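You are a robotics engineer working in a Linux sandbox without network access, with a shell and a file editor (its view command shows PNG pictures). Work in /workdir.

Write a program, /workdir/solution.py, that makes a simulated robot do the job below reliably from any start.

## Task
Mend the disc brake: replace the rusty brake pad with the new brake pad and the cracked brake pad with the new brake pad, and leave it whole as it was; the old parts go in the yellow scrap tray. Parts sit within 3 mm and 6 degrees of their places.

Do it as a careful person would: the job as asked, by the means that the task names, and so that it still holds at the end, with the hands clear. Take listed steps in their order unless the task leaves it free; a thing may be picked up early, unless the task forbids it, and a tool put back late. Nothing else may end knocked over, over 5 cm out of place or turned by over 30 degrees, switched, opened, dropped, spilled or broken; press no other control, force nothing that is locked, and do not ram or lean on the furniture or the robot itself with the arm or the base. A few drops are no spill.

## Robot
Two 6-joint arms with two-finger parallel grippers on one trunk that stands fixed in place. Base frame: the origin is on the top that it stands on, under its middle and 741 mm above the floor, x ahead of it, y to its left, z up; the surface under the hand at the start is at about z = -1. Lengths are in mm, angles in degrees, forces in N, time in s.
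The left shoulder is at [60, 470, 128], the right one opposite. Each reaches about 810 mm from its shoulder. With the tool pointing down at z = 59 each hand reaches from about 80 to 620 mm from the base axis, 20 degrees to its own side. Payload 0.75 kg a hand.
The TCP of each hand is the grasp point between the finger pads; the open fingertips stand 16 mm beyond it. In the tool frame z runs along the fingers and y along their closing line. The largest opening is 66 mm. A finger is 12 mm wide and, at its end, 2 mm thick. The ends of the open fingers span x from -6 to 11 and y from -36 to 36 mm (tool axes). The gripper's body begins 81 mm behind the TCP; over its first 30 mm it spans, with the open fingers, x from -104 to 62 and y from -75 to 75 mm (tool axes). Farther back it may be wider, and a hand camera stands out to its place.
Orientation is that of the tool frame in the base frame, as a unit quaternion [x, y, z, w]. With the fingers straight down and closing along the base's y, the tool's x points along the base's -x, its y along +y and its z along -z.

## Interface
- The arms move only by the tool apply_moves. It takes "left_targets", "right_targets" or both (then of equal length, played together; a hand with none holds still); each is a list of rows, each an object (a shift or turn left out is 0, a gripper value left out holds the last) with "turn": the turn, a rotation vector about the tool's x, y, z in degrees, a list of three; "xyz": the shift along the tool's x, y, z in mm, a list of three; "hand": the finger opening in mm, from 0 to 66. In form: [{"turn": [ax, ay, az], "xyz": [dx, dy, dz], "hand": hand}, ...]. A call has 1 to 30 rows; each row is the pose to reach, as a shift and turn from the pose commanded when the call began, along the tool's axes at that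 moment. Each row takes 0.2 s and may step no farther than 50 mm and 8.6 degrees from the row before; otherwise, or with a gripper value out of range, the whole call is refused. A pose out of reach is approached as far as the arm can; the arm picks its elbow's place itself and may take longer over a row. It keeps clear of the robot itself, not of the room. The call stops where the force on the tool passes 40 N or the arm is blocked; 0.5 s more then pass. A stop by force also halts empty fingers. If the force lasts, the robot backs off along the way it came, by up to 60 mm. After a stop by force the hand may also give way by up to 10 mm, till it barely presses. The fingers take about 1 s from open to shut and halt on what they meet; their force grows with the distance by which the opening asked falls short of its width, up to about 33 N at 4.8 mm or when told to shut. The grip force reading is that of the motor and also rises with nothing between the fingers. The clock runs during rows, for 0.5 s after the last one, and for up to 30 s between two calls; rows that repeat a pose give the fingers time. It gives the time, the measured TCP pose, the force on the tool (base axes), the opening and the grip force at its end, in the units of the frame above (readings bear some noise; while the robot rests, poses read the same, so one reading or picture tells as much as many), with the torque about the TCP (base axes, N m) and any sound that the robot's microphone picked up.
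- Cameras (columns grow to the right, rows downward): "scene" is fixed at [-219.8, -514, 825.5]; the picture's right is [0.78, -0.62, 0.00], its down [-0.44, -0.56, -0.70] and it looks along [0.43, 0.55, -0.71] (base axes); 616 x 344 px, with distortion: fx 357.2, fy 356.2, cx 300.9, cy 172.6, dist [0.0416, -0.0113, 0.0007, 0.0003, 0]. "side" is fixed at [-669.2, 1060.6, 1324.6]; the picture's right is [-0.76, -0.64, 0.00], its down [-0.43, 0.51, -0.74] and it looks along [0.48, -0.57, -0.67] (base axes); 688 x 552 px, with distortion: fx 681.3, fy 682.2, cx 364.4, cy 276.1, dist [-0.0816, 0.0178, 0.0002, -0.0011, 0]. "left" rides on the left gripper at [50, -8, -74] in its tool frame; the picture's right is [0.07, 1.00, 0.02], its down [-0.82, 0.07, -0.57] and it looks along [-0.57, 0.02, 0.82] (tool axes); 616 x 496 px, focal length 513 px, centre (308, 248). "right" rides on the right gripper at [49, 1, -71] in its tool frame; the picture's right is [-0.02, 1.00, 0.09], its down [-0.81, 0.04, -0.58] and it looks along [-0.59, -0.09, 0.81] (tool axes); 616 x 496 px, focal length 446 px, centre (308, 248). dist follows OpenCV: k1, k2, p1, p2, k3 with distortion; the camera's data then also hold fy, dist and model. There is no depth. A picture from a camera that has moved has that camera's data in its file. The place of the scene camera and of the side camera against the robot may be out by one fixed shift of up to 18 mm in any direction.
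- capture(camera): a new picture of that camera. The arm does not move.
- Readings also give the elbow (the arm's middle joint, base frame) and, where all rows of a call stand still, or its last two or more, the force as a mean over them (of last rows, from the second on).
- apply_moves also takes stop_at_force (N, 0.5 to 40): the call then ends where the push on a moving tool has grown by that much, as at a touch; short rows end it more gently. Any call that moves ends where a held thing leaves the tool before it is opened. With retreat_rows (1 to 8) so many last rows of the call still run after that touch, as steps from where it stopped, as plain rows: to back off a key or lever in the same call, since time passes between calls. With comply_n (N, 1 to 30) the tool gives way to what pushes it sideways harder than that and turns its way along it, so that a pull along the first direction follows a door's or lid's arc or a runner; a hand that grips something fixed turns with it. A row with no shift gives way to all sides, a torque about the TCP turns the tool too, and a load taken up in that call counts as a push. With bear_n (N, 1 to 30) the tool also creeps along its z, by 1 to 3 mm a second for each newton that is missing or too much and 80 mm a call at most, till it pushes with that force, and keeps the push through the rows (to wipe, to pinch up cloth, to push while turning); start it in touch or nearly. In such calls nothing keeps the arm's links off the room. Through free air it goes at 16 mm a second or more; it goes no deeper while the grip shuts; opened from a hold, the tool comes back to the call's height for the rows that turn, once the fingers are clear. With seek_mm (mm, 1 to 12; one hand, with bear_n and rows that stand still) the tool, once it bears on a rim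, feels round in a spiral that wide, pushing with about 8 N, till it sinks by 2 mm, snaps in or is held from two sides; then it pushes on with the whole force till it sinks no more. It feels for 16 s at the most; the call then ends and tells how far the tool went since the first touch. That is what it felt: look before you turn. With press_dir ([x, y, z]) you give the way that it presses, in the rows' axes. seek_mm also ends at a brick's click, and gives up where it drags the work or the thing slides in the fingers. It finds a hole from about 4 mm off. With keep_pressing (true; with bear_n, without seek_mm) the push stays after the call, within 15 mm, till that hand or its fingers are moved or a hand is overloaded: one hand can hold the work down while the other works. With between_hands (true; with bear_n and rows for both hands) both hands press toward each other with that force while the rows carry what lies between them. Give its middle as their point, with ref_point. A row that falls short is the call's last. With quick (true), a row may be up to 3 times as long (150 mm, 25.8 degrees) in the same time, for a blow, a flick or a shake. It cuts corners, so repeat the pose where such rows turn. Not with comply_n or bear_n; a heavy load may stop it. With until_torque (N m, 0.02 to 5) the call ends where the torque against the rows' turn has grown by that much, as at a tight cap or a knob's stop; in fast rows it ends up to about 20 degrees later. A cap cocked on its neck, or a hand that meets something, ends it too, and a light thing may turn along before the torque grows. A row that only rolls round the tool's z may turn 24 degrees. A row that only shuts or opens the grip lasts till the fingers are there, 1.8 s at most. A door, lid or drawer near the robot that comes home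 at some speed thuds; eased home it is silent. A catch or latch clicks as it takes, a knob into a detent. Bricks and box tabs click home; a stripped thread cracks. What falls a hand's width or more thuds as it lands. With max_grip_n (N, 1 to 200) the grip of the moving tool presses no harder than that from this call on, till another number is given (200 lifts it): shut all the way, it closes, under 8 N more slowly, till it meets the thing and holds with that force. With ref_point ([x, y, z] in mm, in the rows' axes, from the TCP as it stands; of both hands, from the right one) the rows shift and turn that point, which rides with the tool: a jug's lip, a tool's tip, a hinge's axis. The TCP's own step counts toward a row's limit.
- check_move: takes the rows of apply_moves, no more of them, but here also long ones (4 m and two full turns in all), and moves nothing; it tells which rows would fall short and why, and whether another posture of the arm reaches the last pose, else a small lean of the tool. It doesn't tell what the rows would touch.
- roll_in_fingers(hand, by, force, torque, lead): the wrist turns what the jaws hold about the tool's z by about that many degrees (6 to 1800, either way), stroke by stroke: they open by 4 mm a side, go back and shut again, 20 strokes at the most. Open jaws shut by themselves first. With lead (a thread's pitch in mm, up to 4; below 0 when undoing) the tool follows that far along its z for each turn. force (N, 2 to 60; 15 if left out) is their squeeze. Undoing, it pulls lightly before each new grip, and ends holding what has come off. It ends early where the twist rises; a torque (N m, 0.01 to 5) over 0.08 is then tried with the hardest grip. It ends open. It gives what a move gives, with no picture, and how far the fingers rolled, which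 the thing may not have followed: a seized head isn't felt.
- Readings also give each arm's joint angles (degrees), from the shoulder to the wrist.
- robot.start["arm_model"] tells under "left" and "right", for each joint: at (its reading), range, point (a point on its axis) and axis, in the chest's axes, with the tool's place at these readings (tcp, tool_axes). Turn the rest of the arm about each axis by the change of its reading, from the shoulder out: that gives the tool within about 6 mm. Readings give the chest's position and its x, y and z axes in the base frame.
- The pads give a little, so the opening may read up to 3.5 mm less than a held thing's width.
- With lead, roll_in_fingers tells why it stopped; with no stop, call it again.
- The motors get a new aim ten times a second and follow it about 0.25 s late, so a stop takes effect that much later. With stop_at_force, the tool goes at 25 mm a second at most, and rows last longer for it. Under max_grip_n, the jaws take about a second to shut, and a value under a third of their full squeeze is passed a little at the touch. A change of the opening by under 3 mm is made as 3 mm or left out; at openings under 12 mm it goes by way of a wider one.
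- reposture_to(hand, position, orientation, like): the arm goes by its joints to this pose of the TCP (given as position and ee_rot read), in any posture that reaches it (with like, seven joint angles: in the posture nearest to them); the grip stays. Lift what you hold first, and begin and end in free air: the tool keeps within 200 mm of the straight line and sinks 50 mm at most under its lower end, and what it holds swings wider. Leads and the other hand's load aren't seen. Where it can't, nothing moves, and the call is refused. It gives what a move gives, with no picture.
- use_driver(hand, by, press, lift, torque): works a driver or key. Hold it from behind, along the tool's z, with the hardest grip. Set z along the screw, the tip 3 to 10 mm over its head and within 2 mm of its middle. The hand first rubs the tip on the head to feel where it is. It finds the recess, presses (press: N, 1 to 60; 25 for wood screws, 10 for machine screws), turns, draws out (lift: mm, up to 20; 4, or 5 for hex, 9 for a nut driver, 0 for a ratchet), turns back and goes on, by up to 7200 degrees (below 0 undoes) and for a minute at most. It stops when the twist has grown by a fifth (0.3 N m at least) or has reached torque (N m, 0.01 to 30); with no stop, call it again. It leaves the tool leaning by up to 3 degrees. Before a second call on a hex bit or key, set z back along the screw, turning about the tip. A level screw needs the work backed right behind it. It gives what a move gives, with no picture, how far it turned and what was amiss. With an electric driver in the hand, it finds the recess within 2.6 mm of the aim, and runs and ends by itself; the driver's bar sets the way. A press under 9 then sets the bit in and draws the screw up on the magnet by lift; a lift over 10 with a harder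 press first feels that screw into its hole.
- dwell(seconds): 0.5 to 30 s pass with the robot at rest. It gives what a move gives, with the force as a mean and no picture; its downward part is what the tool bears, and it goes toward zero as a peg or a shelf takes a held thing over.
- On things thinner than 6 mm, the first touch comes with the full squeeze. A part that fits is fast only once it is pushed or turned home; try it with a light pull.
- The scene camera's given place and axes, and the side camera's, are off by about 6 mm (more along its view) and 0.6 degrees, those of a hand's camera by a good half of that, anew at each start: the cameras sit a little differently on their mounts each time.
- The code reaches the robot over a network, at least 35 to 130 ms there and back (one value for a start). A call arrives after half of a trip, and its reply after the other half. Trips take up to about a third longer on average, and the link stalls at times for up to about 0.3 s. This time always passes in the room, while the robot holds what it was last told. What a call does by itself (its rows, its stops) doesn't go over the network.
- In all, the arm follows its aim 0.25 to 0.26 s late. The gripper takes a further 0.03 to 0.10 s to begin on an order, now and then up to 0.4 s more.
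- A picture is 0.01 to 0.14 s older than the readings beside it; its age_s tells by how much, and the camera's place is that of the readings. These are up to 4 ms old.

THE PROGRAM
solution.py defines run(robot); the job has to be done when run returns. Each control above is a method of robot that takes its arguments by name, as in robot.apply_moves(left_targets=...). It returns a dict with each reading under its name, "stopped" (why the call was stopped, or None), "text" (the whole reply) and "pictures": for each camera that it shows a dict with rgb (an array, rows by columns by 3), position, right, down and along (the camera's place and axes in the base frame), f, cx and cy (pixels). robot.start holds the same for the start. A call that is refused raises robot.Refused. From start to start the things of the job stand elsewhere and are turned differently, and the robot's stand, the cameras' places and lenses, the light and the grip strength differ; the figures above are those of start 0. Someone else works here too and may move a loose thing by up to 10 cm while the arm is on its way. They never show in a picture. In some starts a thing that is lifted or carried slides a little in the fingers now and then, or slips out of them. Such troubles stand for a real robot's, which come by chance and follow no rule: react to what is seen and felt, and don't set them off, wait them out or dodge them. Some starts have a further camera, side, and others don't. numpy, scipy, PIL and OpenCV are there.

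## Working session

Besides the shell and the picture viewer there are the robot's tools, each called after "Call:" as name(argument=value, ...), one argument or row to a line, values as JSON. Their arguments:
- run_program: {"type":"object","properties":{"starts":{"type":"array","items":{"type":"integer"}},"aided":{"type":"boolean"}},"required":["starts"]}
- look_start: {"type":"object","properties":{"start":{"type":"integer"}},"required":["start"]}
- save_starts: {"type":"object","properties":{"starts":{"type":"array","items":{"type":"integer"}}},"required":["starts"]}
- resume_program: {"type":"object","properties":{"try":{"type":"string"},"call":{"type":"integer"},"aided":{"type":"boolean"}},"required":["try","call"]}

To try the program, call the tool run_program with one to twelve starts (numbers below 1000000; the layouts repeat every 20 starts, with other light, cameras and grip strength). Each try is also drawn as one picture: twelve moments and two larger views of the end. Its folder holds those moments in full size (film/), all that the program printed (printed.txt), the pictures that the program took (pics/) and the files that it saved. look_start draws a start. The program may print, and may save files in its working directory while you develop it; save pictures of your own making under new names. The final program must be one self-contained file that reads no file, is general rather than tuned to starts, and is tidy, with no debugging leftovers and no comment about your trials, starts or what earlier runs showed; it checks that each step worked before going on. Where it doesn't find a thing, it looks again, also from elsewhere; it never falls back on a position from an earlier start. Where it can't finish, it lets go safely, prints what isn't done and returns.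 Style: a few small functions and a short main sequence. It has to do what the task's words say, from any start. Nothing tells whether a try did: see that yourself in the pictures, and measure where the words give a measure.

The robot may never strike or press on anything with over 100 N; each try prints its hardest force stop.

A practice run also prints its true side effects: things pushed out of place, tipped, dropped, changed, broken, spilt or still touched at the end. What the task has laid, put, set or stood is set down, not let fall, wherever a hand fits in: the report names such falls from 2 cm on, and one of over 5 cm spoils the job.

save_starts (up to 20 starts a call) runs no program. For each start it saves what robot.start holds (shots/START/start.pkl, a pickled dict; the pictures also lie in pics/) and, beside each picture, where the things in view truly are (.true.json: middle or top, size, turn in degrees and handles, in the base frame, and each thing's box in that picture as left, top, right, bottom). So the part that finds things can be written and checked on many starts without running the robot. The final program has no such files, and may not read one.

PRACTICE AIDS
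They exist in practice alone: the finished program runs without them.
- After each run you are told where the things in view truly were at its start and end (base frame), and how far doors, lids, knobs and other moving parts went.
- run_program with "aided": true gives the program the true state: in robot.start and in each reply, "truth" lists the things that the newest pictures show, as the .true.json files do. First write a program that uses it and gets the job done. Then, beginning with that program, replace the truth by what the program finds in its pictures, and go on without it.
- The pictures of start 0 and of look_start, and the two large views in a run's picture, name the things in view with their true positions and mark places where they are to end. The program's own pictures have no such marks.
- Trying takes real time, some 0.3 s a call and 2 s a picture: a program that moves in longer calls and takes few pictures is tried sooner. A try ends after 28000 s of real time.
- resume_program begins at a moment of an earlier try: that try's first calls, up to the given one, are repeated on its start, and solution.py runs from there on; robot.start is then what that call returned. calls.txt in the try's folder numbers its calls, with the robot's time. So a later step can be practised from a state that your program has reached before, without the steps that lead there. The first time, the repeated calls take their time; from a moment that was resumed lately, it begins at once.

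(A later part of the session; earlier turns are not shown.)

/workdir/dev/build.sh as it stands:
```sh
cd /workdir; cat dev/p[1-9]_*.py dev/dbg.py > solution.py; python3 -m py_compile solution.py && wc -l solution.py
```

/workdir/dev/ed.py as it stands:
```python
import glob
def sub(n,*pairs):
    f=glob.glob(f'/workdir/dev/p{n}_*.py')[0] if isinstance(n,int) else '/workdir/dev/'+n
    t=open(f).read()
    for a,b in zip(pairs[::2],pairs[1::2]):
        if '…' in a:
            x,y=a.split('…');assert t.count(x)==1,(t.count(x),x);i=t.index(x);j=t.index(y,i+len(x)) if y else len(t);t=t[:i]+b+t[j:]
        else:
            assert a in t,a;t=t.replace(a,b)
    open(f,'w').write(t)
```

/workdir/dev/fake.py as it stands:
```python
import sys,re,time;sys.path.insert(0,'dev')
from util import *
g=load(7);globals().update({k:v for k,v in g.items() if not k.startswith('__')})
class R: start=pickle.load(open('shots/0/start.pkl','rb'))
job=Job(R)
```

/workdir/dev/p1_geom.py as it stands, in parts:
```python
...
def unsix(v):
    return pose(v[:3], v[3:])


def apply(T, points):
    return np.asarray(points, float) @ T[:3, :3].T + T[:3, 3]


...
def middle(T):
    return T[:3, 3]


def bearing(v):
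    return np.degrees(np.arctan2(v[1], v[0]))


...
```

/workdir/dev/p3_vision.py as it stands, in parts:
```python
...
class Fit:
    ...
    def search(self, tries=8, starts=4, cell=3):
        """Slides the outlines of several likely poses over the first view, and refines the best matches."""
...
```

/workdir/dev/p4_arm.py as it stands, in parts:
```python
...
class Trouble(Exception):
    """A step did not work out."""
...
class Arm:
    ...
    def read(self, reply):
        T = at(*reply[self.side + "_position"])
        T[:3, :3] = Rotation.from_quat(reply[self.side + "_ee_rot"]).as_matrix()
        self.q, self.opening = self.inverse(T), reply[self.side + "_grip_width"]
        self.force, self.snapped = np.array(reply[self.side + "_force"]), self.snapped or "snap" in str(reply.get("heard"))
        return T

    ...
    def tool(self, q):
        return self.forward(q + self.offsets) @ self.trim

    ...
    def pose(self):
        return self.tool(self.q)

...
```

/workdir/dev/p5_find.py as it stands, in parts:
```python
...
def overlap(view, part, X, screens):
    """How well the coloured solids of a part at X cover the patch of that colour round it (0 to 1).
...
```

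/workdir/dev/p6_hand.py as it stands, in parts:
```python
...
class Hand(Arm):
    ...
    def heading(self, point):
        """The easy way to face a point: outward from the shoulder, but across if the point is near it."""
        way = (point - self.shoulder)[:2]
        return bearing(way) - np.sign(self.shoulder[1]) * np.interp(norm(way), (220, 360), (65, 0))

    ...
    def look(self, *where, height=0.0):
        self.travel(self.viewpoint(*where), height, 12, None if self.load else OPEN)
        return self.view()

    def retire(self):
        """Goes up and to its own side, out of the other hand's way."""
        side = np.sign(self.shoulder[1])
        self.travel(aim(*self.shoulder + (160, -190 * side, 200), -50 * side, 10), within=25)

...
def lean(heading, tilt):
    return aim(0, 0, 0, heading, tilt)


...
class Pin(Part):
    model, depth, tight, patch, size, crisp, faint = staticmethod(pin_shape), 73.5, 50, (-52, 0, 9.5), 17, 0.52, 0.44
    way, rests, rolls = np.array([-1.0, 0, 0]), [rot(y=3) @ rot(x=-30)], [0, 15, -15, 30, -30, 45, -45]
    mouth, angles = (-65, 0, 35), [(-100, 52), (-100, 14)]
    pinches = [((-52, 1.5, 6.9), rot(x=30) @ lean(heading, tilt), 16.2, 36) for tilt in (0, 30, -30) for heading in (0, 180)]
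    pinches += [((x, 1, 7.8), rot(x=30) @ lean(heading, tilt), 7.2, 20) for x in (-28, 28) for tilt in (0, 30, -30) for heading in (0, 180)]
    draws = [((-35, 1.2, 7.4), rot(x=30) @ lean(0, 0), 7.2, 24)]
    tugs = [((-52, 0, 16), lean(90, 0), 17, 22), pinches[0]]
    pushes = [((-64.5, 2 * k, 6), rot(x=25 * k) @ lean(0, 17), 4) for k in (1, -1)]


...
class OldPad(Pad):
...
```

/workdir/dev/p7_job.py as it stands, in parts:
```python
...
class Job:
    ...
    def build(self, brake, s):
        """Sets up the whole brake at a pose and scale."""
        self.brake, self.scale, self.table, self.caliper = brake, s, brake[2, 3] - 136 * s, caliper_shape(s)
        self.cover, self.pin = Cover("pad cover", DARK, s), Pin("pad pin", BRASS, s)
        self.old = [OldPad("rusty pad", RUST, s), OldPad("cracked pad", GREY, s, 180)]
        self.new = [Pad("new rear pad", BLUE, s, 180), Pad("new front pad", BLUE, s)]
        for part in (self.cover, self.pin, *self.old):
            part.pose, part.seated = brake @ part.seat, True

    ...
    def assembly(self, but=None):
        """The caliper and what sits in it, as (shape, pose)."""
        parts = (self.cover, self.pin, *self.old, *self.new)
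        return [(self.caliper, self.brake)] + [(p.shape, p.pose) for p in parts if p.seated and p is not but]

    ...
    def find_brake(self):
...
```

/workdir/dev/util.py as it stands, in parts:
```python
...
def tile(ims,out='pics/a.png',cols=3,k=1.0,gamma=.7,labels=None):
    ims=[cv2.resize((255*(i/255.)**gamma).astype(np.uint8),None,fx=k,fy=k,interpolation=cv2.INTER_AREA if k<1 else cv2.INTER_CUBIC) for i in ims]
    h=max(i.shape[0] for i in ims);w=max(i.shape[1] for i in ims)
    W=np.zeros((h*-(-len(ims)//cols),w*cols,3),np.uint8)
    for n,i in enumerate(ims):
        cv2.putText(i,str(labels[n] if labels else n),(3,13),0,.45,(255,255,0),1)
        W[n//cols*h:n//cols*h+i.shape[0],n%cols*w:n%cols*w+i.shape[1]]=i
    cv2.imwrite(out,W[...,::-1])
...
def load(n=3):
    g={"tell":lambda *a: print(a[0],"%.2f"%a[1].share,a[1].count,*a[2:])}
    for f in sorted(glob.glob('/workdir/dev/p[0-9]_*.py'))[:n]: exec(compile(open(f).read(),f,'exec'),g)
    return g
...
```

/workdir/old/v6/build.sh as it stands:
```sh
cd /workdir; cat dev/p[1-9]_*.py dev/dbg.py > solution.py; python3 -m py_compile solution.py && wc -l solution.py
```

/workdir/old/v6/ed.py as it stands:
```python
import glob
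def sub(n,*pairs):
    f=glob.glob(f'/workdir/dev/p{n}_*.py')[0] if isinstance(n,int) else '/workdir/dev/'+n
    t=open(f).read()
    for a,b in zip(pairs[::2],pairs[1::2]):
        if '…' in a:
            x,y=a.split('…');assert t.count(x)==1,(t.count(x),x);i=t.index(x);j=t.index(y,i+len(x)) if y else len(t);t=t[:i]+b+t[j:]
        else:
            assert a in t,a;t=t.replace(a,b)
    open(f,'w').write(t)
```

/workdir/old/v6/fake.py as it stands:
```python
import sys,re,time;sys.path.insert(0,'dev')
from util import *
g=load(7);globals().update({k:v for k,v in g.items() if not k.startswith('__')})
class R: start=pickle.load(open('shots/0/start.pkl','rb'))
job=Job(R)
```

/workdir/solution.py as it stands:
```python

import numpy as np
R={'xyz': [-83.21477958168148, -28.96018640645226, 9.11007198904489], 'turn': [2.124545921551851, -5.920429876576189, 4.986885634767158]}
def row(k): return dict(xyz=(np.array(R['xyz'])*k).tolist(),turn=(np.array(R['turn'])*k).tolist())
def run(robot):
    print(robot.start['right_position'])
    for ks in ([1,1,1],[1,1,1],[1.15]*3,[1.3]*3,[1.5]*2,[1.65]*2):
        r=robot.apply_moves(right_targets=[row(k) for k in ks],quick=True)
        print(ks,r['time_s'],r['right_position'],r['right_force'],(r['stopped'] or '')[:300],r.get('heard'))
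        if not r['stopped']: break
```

```bash
cd /workdir && bash dev/build.sh && python3 - <<'E'
import json,glob,numpy as np
from PIL import Image
C=[]
for f in glob.glob('shots/*/pics/*.true.json'):
    j=json.load(open(f));j=j if isinstance(j,list) else j.get('things',j)
    for t in j:
        if t['name']=='leaflet':
            b=t.get('box') or [v for k,v in t.items() if 'box' in k][0]
            im=Image.open(f.replace('.true.json','.png'))
            if b[0]>0 and b[1]>0 and b[2]<im.width-1 and b[3]<im.height-1: C.append(((b[2]-b[0])*(b[3]-b[1]),f,b))
C.sort(reverse=True);W=Image.new('RGB',(1500,1000))
for k,(a,f,b) in enumerate(C[:6]):
    W.paste(Image.open(f.replace('.true.json','.png')).crop(b).resize((500,500),Image.LANCZOS),(k%3*500,k//3*500));print(f,b)
W.save('pics/a.png')
E
```

```text
1347 solution.pyTraceback (most recent call last):
  File "<stdin>", line 8, in <module>
IndexError: list index out of range
```

View /workdir/pics/a.png

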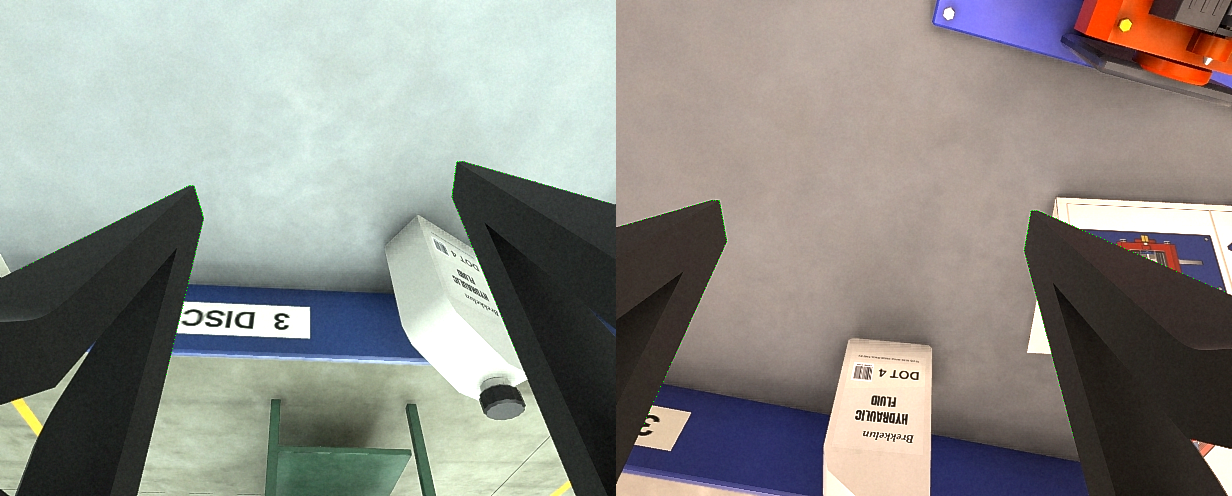

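```bash
cd /workdir && python3 - <<'E'
import json,glob,pickle,numpy as np
from PIL import Image
W=Image.new('RGB',(616*3,496*2));B=[]
for d in sorted(glob.glob('runs/03[347]_*')):
    L,_=pickle.load(open(d+'/log.pkl','rb'))
    c=next((t['centre'] for e in L for t in e['r'].get('truth') or [] if t['name']=='leaflet'),None)
    if c is None: continue
    C=[]
    for f in glob.glob(d+'/pics/*_[lr]*t.json'):
        p=json.load(open(f));v=np.array(c)-p['position'];z=v@p['along']
        if z>0: C.append((np.hypot(v@p['right']/z*p['f'],v@p['down']/z*p['f']+60)+0.3*abs(z-420)+200*(1-v[0]/np.linalg.norm(v)),f))
    B.append(min(C))
for k,(s,f) in enumerate(sorted(B)[:6]):
    print(round(s),f);W.paste(Image.open(f[:-5]+'.png').rotate(180),(k%3*616,k//3*496))
W.save('pics/a.png')
E
```

```text
144 runs/037_start1004/pics/021_right.json
182 runs/034_start82/pics/020_right.json
182 runs/037_start1016/pics/021_right.json
186 runs/037_start1002/pics/021_right.json
188 runs/037_start1005/pics/021_right.json
192 runs/033_start79/pics/489_left.json
```

View /workdir/pics/a.png

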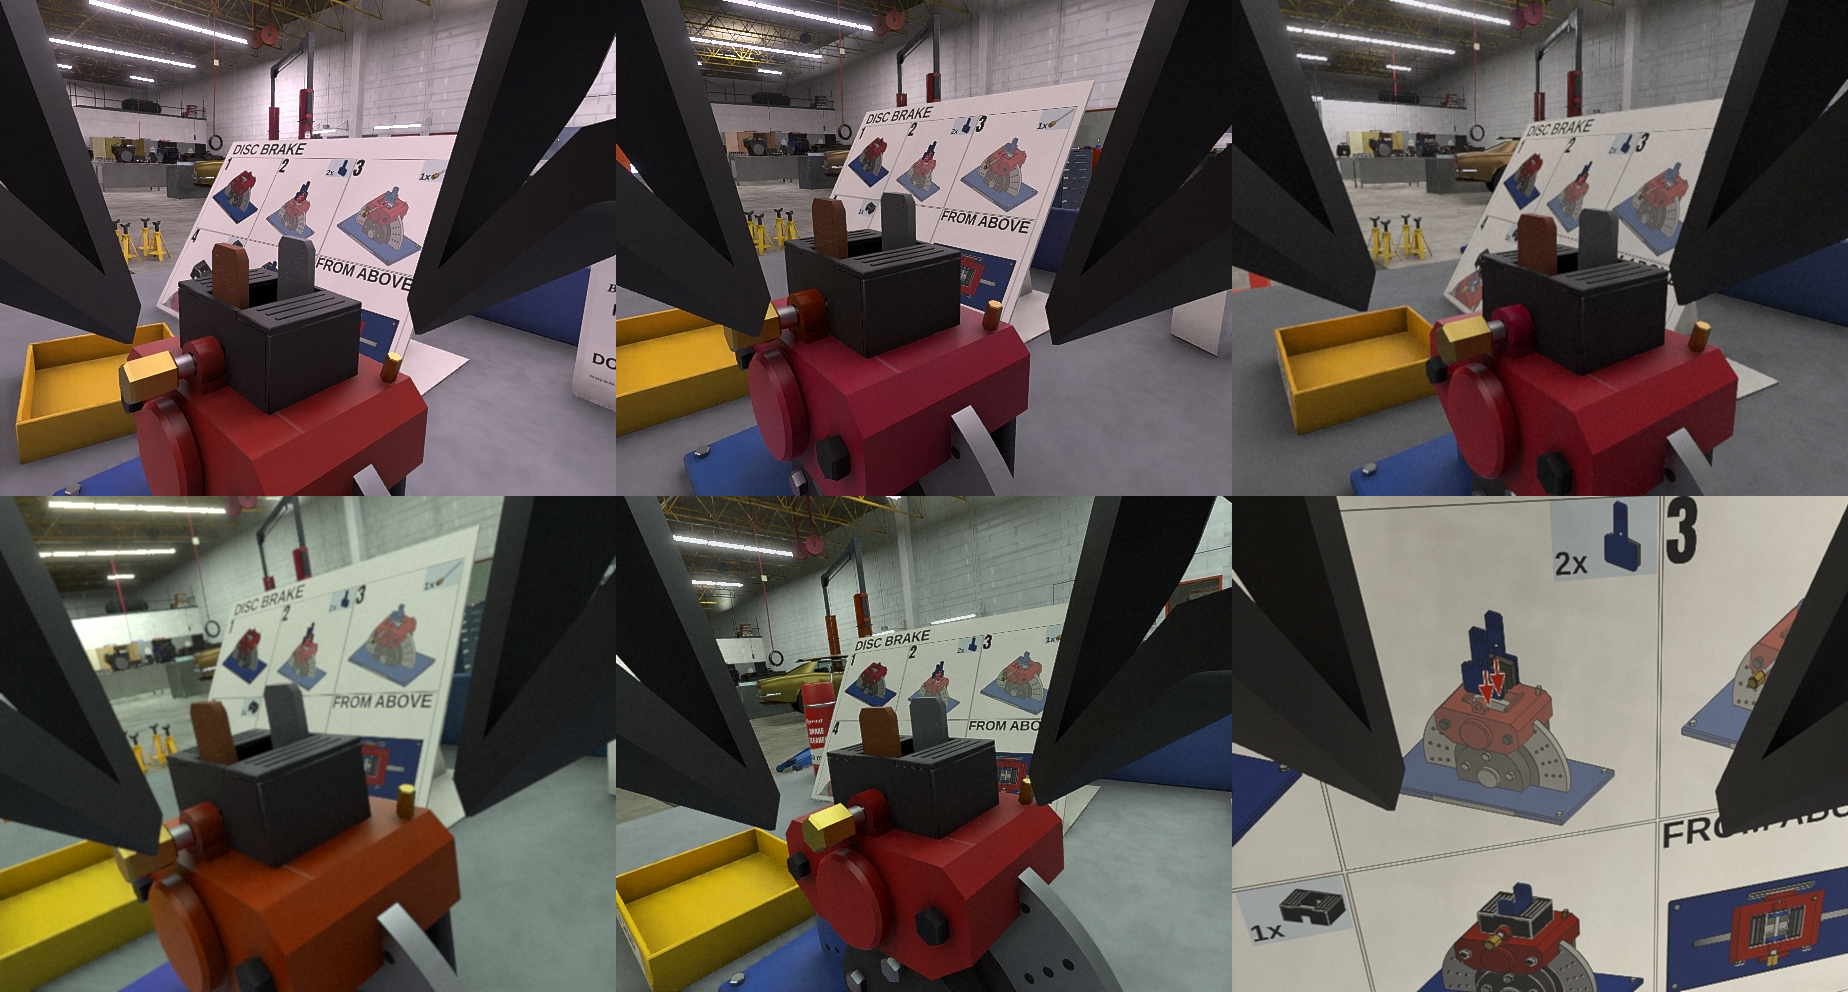

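```bash
cd /workdir && python3 - <<'E'
import glob,pickle,re
for d in sorted(glob.glob('runs/029_*')+glob.glob('runs/03[37]_*')):
    L,_=pickle.load(open(d+'/log.pkl','rb'));T={}
    for e in L:
        for t in e['r'].get('truth') or []: T[t['name']]=t
    print(d[5:],[(T[n]['tilt']) for n in ('pad pin','pad cover','new brake pad')],re.findall(r'grasp pad pin (\d+ \d+)',open(d+'/printed.txt').read()))
E
```

```text
029_start52 [90, 0, 0] ['0 0', '0 0', '0 0']
029_start60 [90, 0, 0] ['0 0', '0 0', '0 0', '0 0']
029_start61 [90, 0, 0] ['0 0', '0 0', '0 0']
029_start62 [90, 0, 0] ['0 0', '0 0', '0 0', '0 0', '2 8', '0 2']
029_start63 [90, 0, 0] ['0 1', '0 0', '0 0']
029_start64 [90, 0, 0] ['0 0', '0 0', '0 0']
029_start65 [90, 0, 0] ['0 0', '0 0', '0 0', '0 0']
029_start66 [90, 0, 0] ['0 0', '0 0', '0 0']
029_start67 [90, 0, 0] ['0 0', '0 0', '0 0']
029_start68 [90, 0, 0] ['0 1', '0 0', '0 0']
033_start70 [90, 0, 0] ['0 0', '0 0', '0 0', '0 0']
033_start74 [90, 0, 0] ['0 0', '0 0', '0 0', '0 0']
033_start76 [90, 0, 0] ['0 0', '0 0', '0 0', '0 0']
033_start77 [90, 0, 0] ['0 0', '0 0', '0 0', '0 0']
033_start78 [90, 0, 0] ['0 0', '0 0', '0 0', '0 0']
033_start79 [90, 0, 0] ['0 1', '0 0', '0 0', '0 0']
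037_start1002 [90, 0, 0] ['0 0', '0 0', '0 0']
037_start1004 [90, 0, 0] ['0 0', '0 0', '0 0']
037_start1005 [90, 0, 0] ['0 0', '0 0', '0 0']
037_start1011 [90, 0, 0] ['0 0', '0 0', '0 0']
037_start1012 [90, 0, 0] ['0 0', '0 0', '0 0', '0 0']
037_start1014 [90, 0, 0] ['0 0', '0 0', '0 0']
037_start1015 [91, 0, 0] ['0 0', '0 0', '0 0', '0 0']
037_start1016 [90, 0, 0] ['0 0', '0 0', '0 0']
037_start1019 [90, 0, 0] ['0 1', '0 0', '0 0']
037_start1021 [90, 0, 0] ['0 0', '0 0', '0 0']
037_start1023 [90, 0, 0] ['0 1', '0 0', '0 0']
037_start81 [91, 0, 0] ['0 0', '0 0', '0 0']
```

```bash
cd /workdir && cat > /tmp/t.py <<'E'
exec(open('dev/fake.py').read())
import json
from PIL import Image,ImageDraw
D=sorted(glob.glob('runs/029_start6[02]')+glob.glob('runs/037_*')+glob.glob('runs/033_start7[0467]'))
W=Image.new('RGB',(6*230,3*230))
for k,d in enumerate(D):
    L,F=pickle.load(open(d+'/log.pkl','rb'))
    m=re.search(r'^brake \[(.*?)\] s ([\d.]+)',open(d+'/printed.txt').read(),re.M);brake=unsix(np.array(m.group(1).split(),float))
    f=sorted(glob.glob(d+'/pics/*_left.png'),key=lambda f:int(f.split('/')[-1].split('_')[0]))[-1];p=json.load(open(f[:-4]+'.json'))
    P=apply(inv(F[-1]['cam'])@brake,(-52,0,9.5));u,v=P[:2]/P[2]*p['f']+(308,248)
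    im=Image.open(f).crop((u-35,v-35,u+35,v+35)).rotate(180).resize((230,230),Image.BICUBIC);ImageDraw.Draw(im).text((2,2),d[5:]);W.paste(im,(k%6*230,k//6*230))
W.save('pics/a.png')
E
python3 /tmp/t.py
```

```text
(no output)
```

View /workdir/pics/a.png

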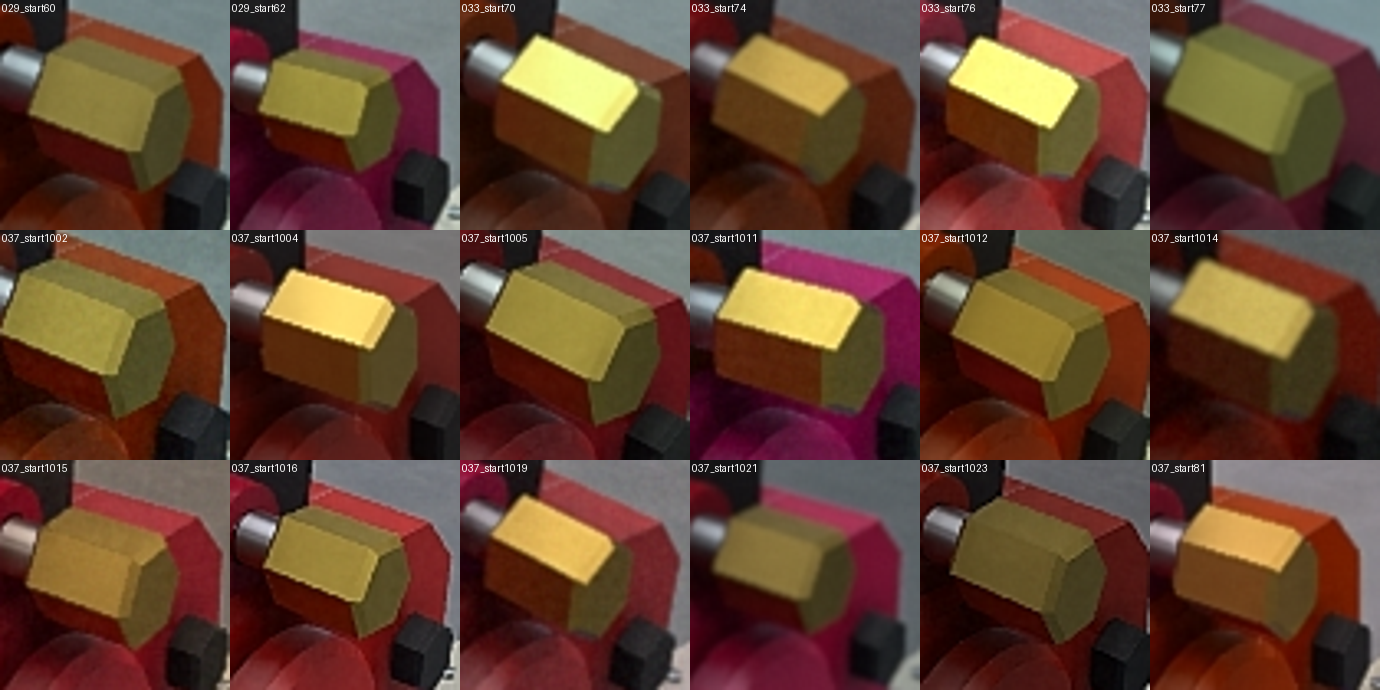

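```bash
cd /workdir && cat > dev/pinroll.py <<'E'
exec(open('dev/fake.py').read())
import json
from PIL import Image,ImageDraw
rows=[]
for d in sys.argv[1:]:
    d='runs/%03d_start%s'%(int(d.split('.')[0]),d.split('.')[1]);L,F=pickle.load(open(d+'/log.pkl','rb'))
    caps=[e for e in L if e['name']=='capture'];cams={f['n']:f['cam'] for f in F if f['n']};what={f['n']:f['what'] for f in F}
    files=dict(zip([e['n'] for e in caps],sorted((f for f in glob.glob(d+'/pics/*.png') if '/000_' not in f),key=lambda f:int(f.split('/')[-1].split('_')[0]))))
    seen={};row=[]
    for e in caps:
        t=[t for t in e['r'].get('truth') or [] if t['name']=='pad pin'];n=e['n']
        if not t or n not in cams: continue
        t=t[0];c=np.array(t['centre']);f=files[n];p=json.load(open(f[:-4]+'.json'));im=Image.open(f);best=None
        for s in (1,-1):
            a=np.radians(t['yaw']+90);P=apply(inv(cams[n]),c+s*41*np.array([np.cos(a),np.sin(a),0]));u,v=P[:2]/P[2]*p['f']+(308,248);r=19*p['f']/P[2]
            if 0<P[2]<270 and 20<u<596 and 20<v<476:
                k=im.crop((u-r,v-r,u+r,v+r)).rotate(180).resize((170,170),Image.BICUBIC);A=np.array(k).astype(int);sc=((A[...,1]-A[...,2]>25)&(A[...,0]<1.5*A[...,1])).mean()
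                if sc>0.03 and (not best or sc>best[0]): best=sc,k
        key=tuple((c/4).round())+(what[n],f[-8:])
        if best and what[n]!='anchor' and (what[n]=='look_closer' or cams[n][2,2]>-0.4) and key not in seen:
            seen[key]=1;ImageDraw.Draw(best[1]).text((2,2),f"{d[14:]} {n} {what[n]}\n{c}");row.append(best[1])
    rows.append(row[:9])
W=Image.new('RGB',(9*170,170*len(rows)))
for j,row in enumerate(rows):
    for i,k in enumerate(row): W.paste(k,(170*i,170*j))
W.save('pics/a.png')
E
python3 dev/pinroll.py 37.1004 37.1011 37.1005 37.1002 37.1016 37.1023; grep -h 'grasp pad pin' runs/037_start10{04,11,05,02,16,23}/printed.txt | sed 's/.*opening//' | tr '\n' ';'
```

```text
 16.3 16.9; 7.1 7.2; 15.0 16.1; 16.2 16.9; 7.3 7.1; 14.8 16.1; 16.2 16.9; 7.3 7.2; 14.9 16.1; 15.5 16.3; 6.9 6.9; 14.1 15.5; 15.8 16.7; 7.0 7.1; 14.3 15.9; 14.8 16.1; 7.2 7.1; 14.8 16.1;
```

View /workdir/pics/a.png

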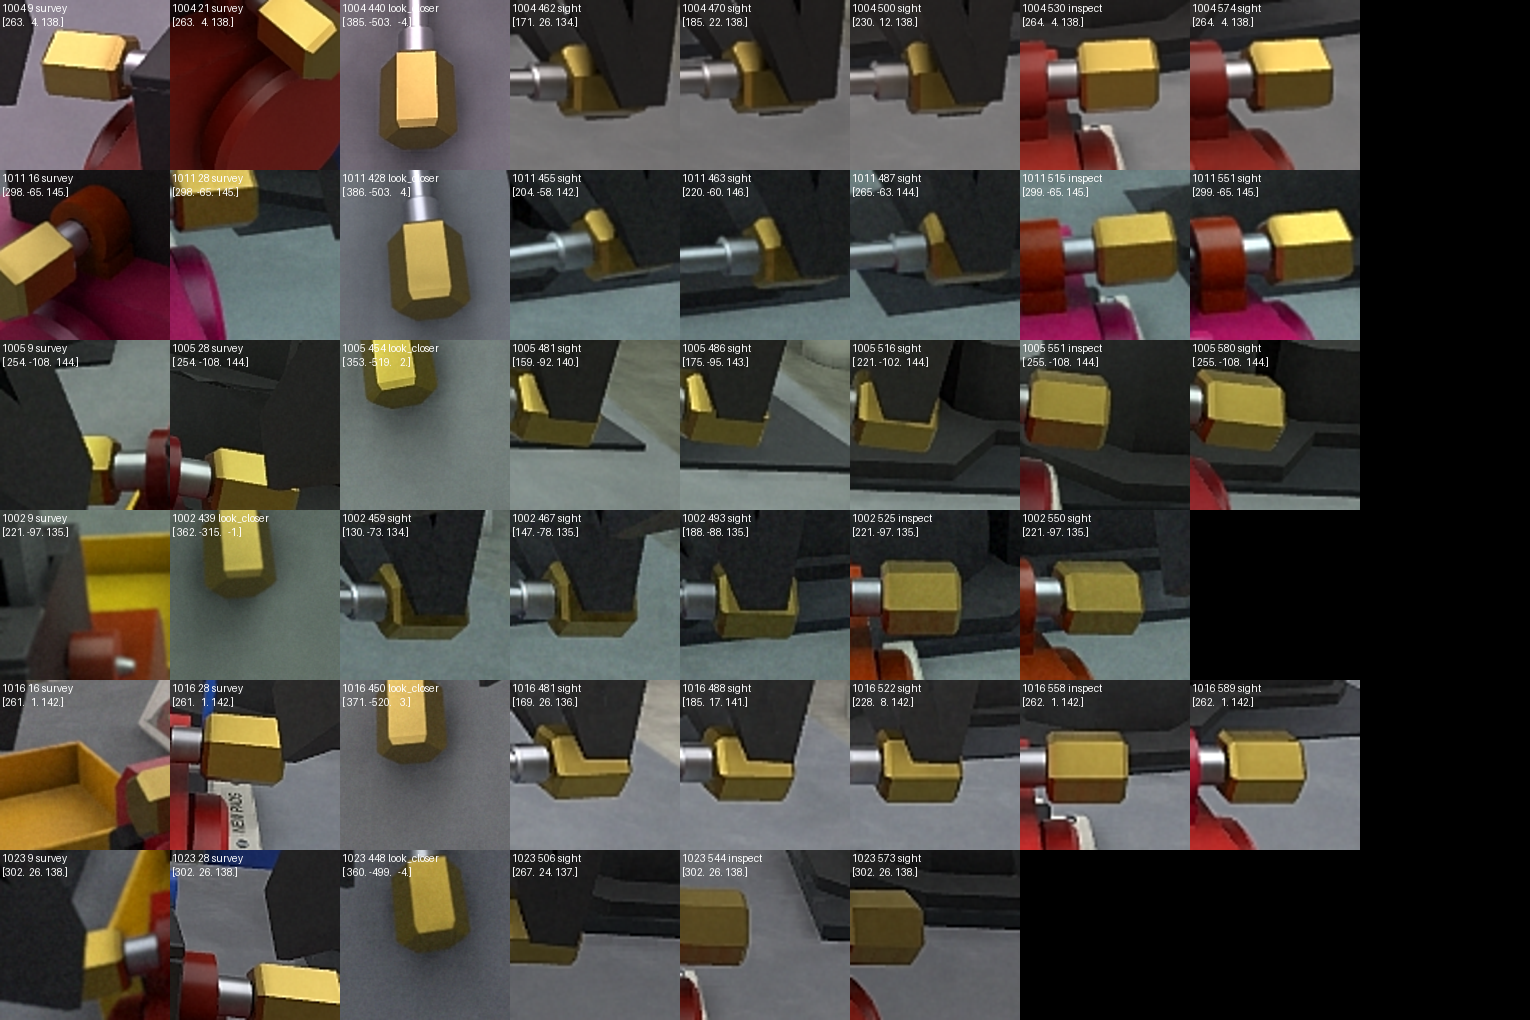

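```bash
cd /workdir && python3 - <<'E'
import pickle,numpy as np
from scipy.spatial.transform import Rotation as R
for s,ns in ((1004,(462,500)),(1011,(455,487)),(1005,(481,516)),(1002,(459,493)),(1016,(481,522))):
    L,_=pickle.load(open(f'runs/037_start{s}/log.pkl','rb'))
    for n in ns:
        r=next(e['r'] for e in L[n-1::-1] if 'right_ee_rot' in e['r']);print(s,n,R.from_quat(r['right_ee_rot']).as_matrix()[:,2].round(2),r['right_grip_width'],r['right_position'])
E
cat dev/raw.py; python3 - <<'E'
from PIL import Image
import glob
W=Image.new('RGB',(1232,992))
for k,(s,n) in enumerate(((1004,470),(1016,488),(1004,500),(1016,522))):
    f=[f for m in (n,n+1,n-1) for f in glob.glob(f'/workdir/runs/037_start{s}/pics/{m:03d}_left.png')][0]
    W.paste(Image.open(f).rotate(180),(k%2*616,k//2*496))
W.save('/workdir/pics/a.png')
E
```

```text
1004 462 [ 0.12  0.51 -0.85] 15.0 [126.5, 34.3, 144.9]
1004 500 [ 0.1   0.52 -0.85] 15.0 [186.3, 19.0, 149.4]
1011 455 [ 0.05  0.53 -0.85] 14.8 [160.8, -54.8, 154.0]
1011 487 [ 0.1   0.54 -0.84] 14.8 [222.5, -59.8, 155.0]
1005 481 [ 0.06  0.42 -0.9 ] 14.2 [130.8, -105.2, 143.8]
1005 516 [ 0.04  0.46 -0.89] 13.2 [188.2, -113.4, 147.7]
1002 459 [ 0.18  0.44 -0.88] 13.9 [100.7, -68.9, 140.4]
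1002 493 [ 0.16  0.46 -0.87] 12.6 [156.9, -86.1, 140.2]
1016 481 [ 0.07  0.46 -0.88] 12.7 [137.0, 16.1, 148.8]
1016 522 [ 0.11  0.48 -0.87] 12.7 [194.2, -0.8, 153.6]
import sys;sys.path.insert(0,'dev')
from util import *
d=rundir(sys.argv[1]);k=float(sys.argv[3]);a,b=map(int,sys.argv[4:6])
L,F=pickle.load(open(d+'/log.pkl','rb'))
files=dict(zip([e['n'] for e in L if e['name']=='capture'],sorted((f for f in glob.glob(d+'/pics/*.png') if '/000_' not in f),key=lambda f:int(f.split('/')[-1].split('_')[0]))))
ns=[n for n in files if a<=n<=b]
tile([cv2.resize(cv2.imread(files[n])[...,::-1],None,fx=k,fy=k,interpolation=cv2.INTER_AREA).copy() for n in ns],cols=int(sys.argv[2]),labels=[str(n) for n in ns])Traceback (most recent call last):
  File "<stdin>", line 5, in <module>
IndexError: list index out of range
```

View /workdir/pics/a.png

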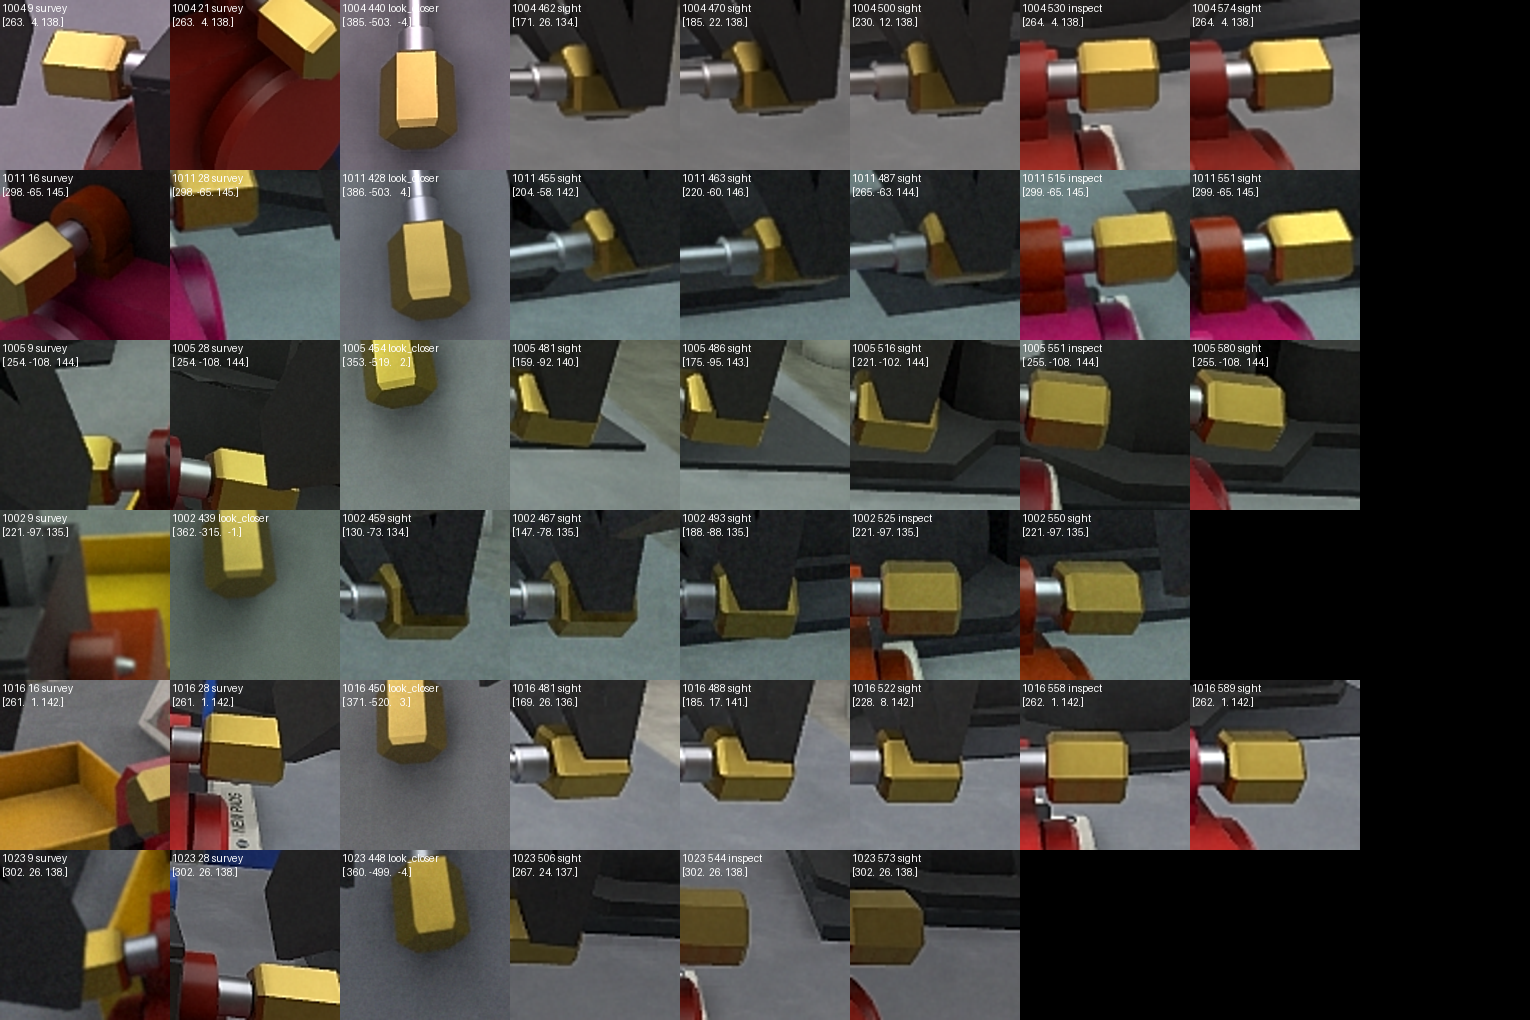

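```bash
cd /workdir/dev && cat > /tmp/e.py <<'E'
from ed import sub
sub(6,"    pinches = [((-52, 1.5, 6.9)…    draws = ","""    pinches = [((x, 1.5, 6.9), rot(x=30) @ lean(heading, tilt), width, width + 18)
               for x, width in ((-25, 7.2), (-52, 16.2), (28, 7.2)) for tilt in (0, 30, -30) for heading in (0, 180)]
""","17, 22), pinches[0]]","17, 22), pinches[6]]")
sub(7,"    def build(self, brake, s):…        self.brake, self.scale","""    def build(self, brake, s, rusty=0):
        \"\"\"Sets up the whole brake at a pose and scale, with the rusty pad in its front (0) or rear (1) seat.\"\"\"
""",
'OldPad("rusty pad", RUST, s), OldPad("cracked pad", GREY, s, 180)','OldPad("rusty pad", RUST, s, 180 * rusty), OldPad("cracked pad", GREY, s, 180 - 180 * rusty)',
"    def survey(self):…    def anchor",'''    def circle(self, hand, guess):
        """Looks at the brake from several sides; gives (hand, joint angles, fit) for each view that shows it."""
        spot, sights = middle(guess), []
        for farther in (0, 30):
            for distance, dip, swing, roll in ((270, 40, 0, 0), (200, 35, 25, 0), (210, 60, 0, 75), (210, 60, 0, -75), (200, 25, -25, 0)):
                view = hand.look(spot, distance + farther, dip, hand.heading(spot) + swing, roll)
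                fit = Fit([view], self.assembly(), guess, (9, 9, 9, 3, 3, 3), hand.pose).search(14 + farther, 5)
                if fit.share > 0.55 and fit.count > 400:
                    sights.append((hand, hand.q, fit))
                    guess = fit.pose
            hand.retire()
            if len(sights) > 2:
                return sights
        raise Trouble("the brake was not seen well enough")

    def rust(self, pad, fit):
        """How rusty a pad looks in the view of a fit of the whole brake."""
        return overlap(fit.views[0], self.old[0], fit.pose @ pad.seat, [(shape, fit.pose @ T) for shape, T in self.assembly(pad)])

    def survey(self):
        """Finds the brake's pose and size, each arm's errors, and the seat of the rusty pad."""
        self.left.retire()
        rough, hands = self.find_brake(), (self.right, self.left)
        rough = at(*middle(rough)) @ rot(z=bearing(rough[:, 0]))
        sights = [sight for hand in hands for sight in self.circle(hand, rough)]
        eyes = [(hand, q, inv(fit.pose) @ fit.views[0].pose) for hand, q, fit in sights]
        spread = np.r_[np.tile((1.2, 1.2, 1.2, 3, 3, 3, 0.7, 0.7, 0.7, 0.3, 0.3, 0.3), 2), 30, 30, 30, 10, 0.04]

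        def adopt(x):
            """Gives the arms the errors in x; returns the brake's pose and scale in it."""
            v = x * spread
            for hand, errors in zip(hands, v[:24].reshape(2, 12)):
                hand.offsets, hand.trim = errors[:6], unsix(errors[6:])
            return rough @ pose(v[24:27], (0, 0, v[27])), 1 + v[28]

        def misses(x):
            brake, s = adopt(x)
            errors = [six(inv(brake @ at(*middle(eye) * (s - 1)) @ eye) @ hand.tool(q) @ hand.camera) for hand, q, eye in eyes]
            return np.r_[(np.array(errors) / (0.7, 0.7, 0.7, 0.15, 0.15, 0.15)).ravel(), x]

        rusts = [sum(self.rust(pad, fit) for *_, fit in sights) for pad in self.old]
        self.build(*adopt(least_squares(misses, np.zeros(29), loss="soft_l1", f_scale=2).x), np.argmax(rusts))
        print('rusts', np.array(rusts), len(sights)) #D
        print('brake', six(self.brake), 's %.4f' % self.scale, 'table', self.table) #D

''')
E
PYTHONPATH=. python3 /tmp/e.py; cd ..; bash dev/build.sh; grep -n "self.scale" dev/p*.py
```

```text
1358 solution.py
dev/p7_job.py:15:        self.brake, self.scale, self.table, self.caliper = brake, s, brake[2, 3] - 136 * s, caliper_shape(s)
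dev/p7_job.py:97:        print('brake', six(self.brake), 's %.4f' % self.scale, 'table', self.table) #D
```

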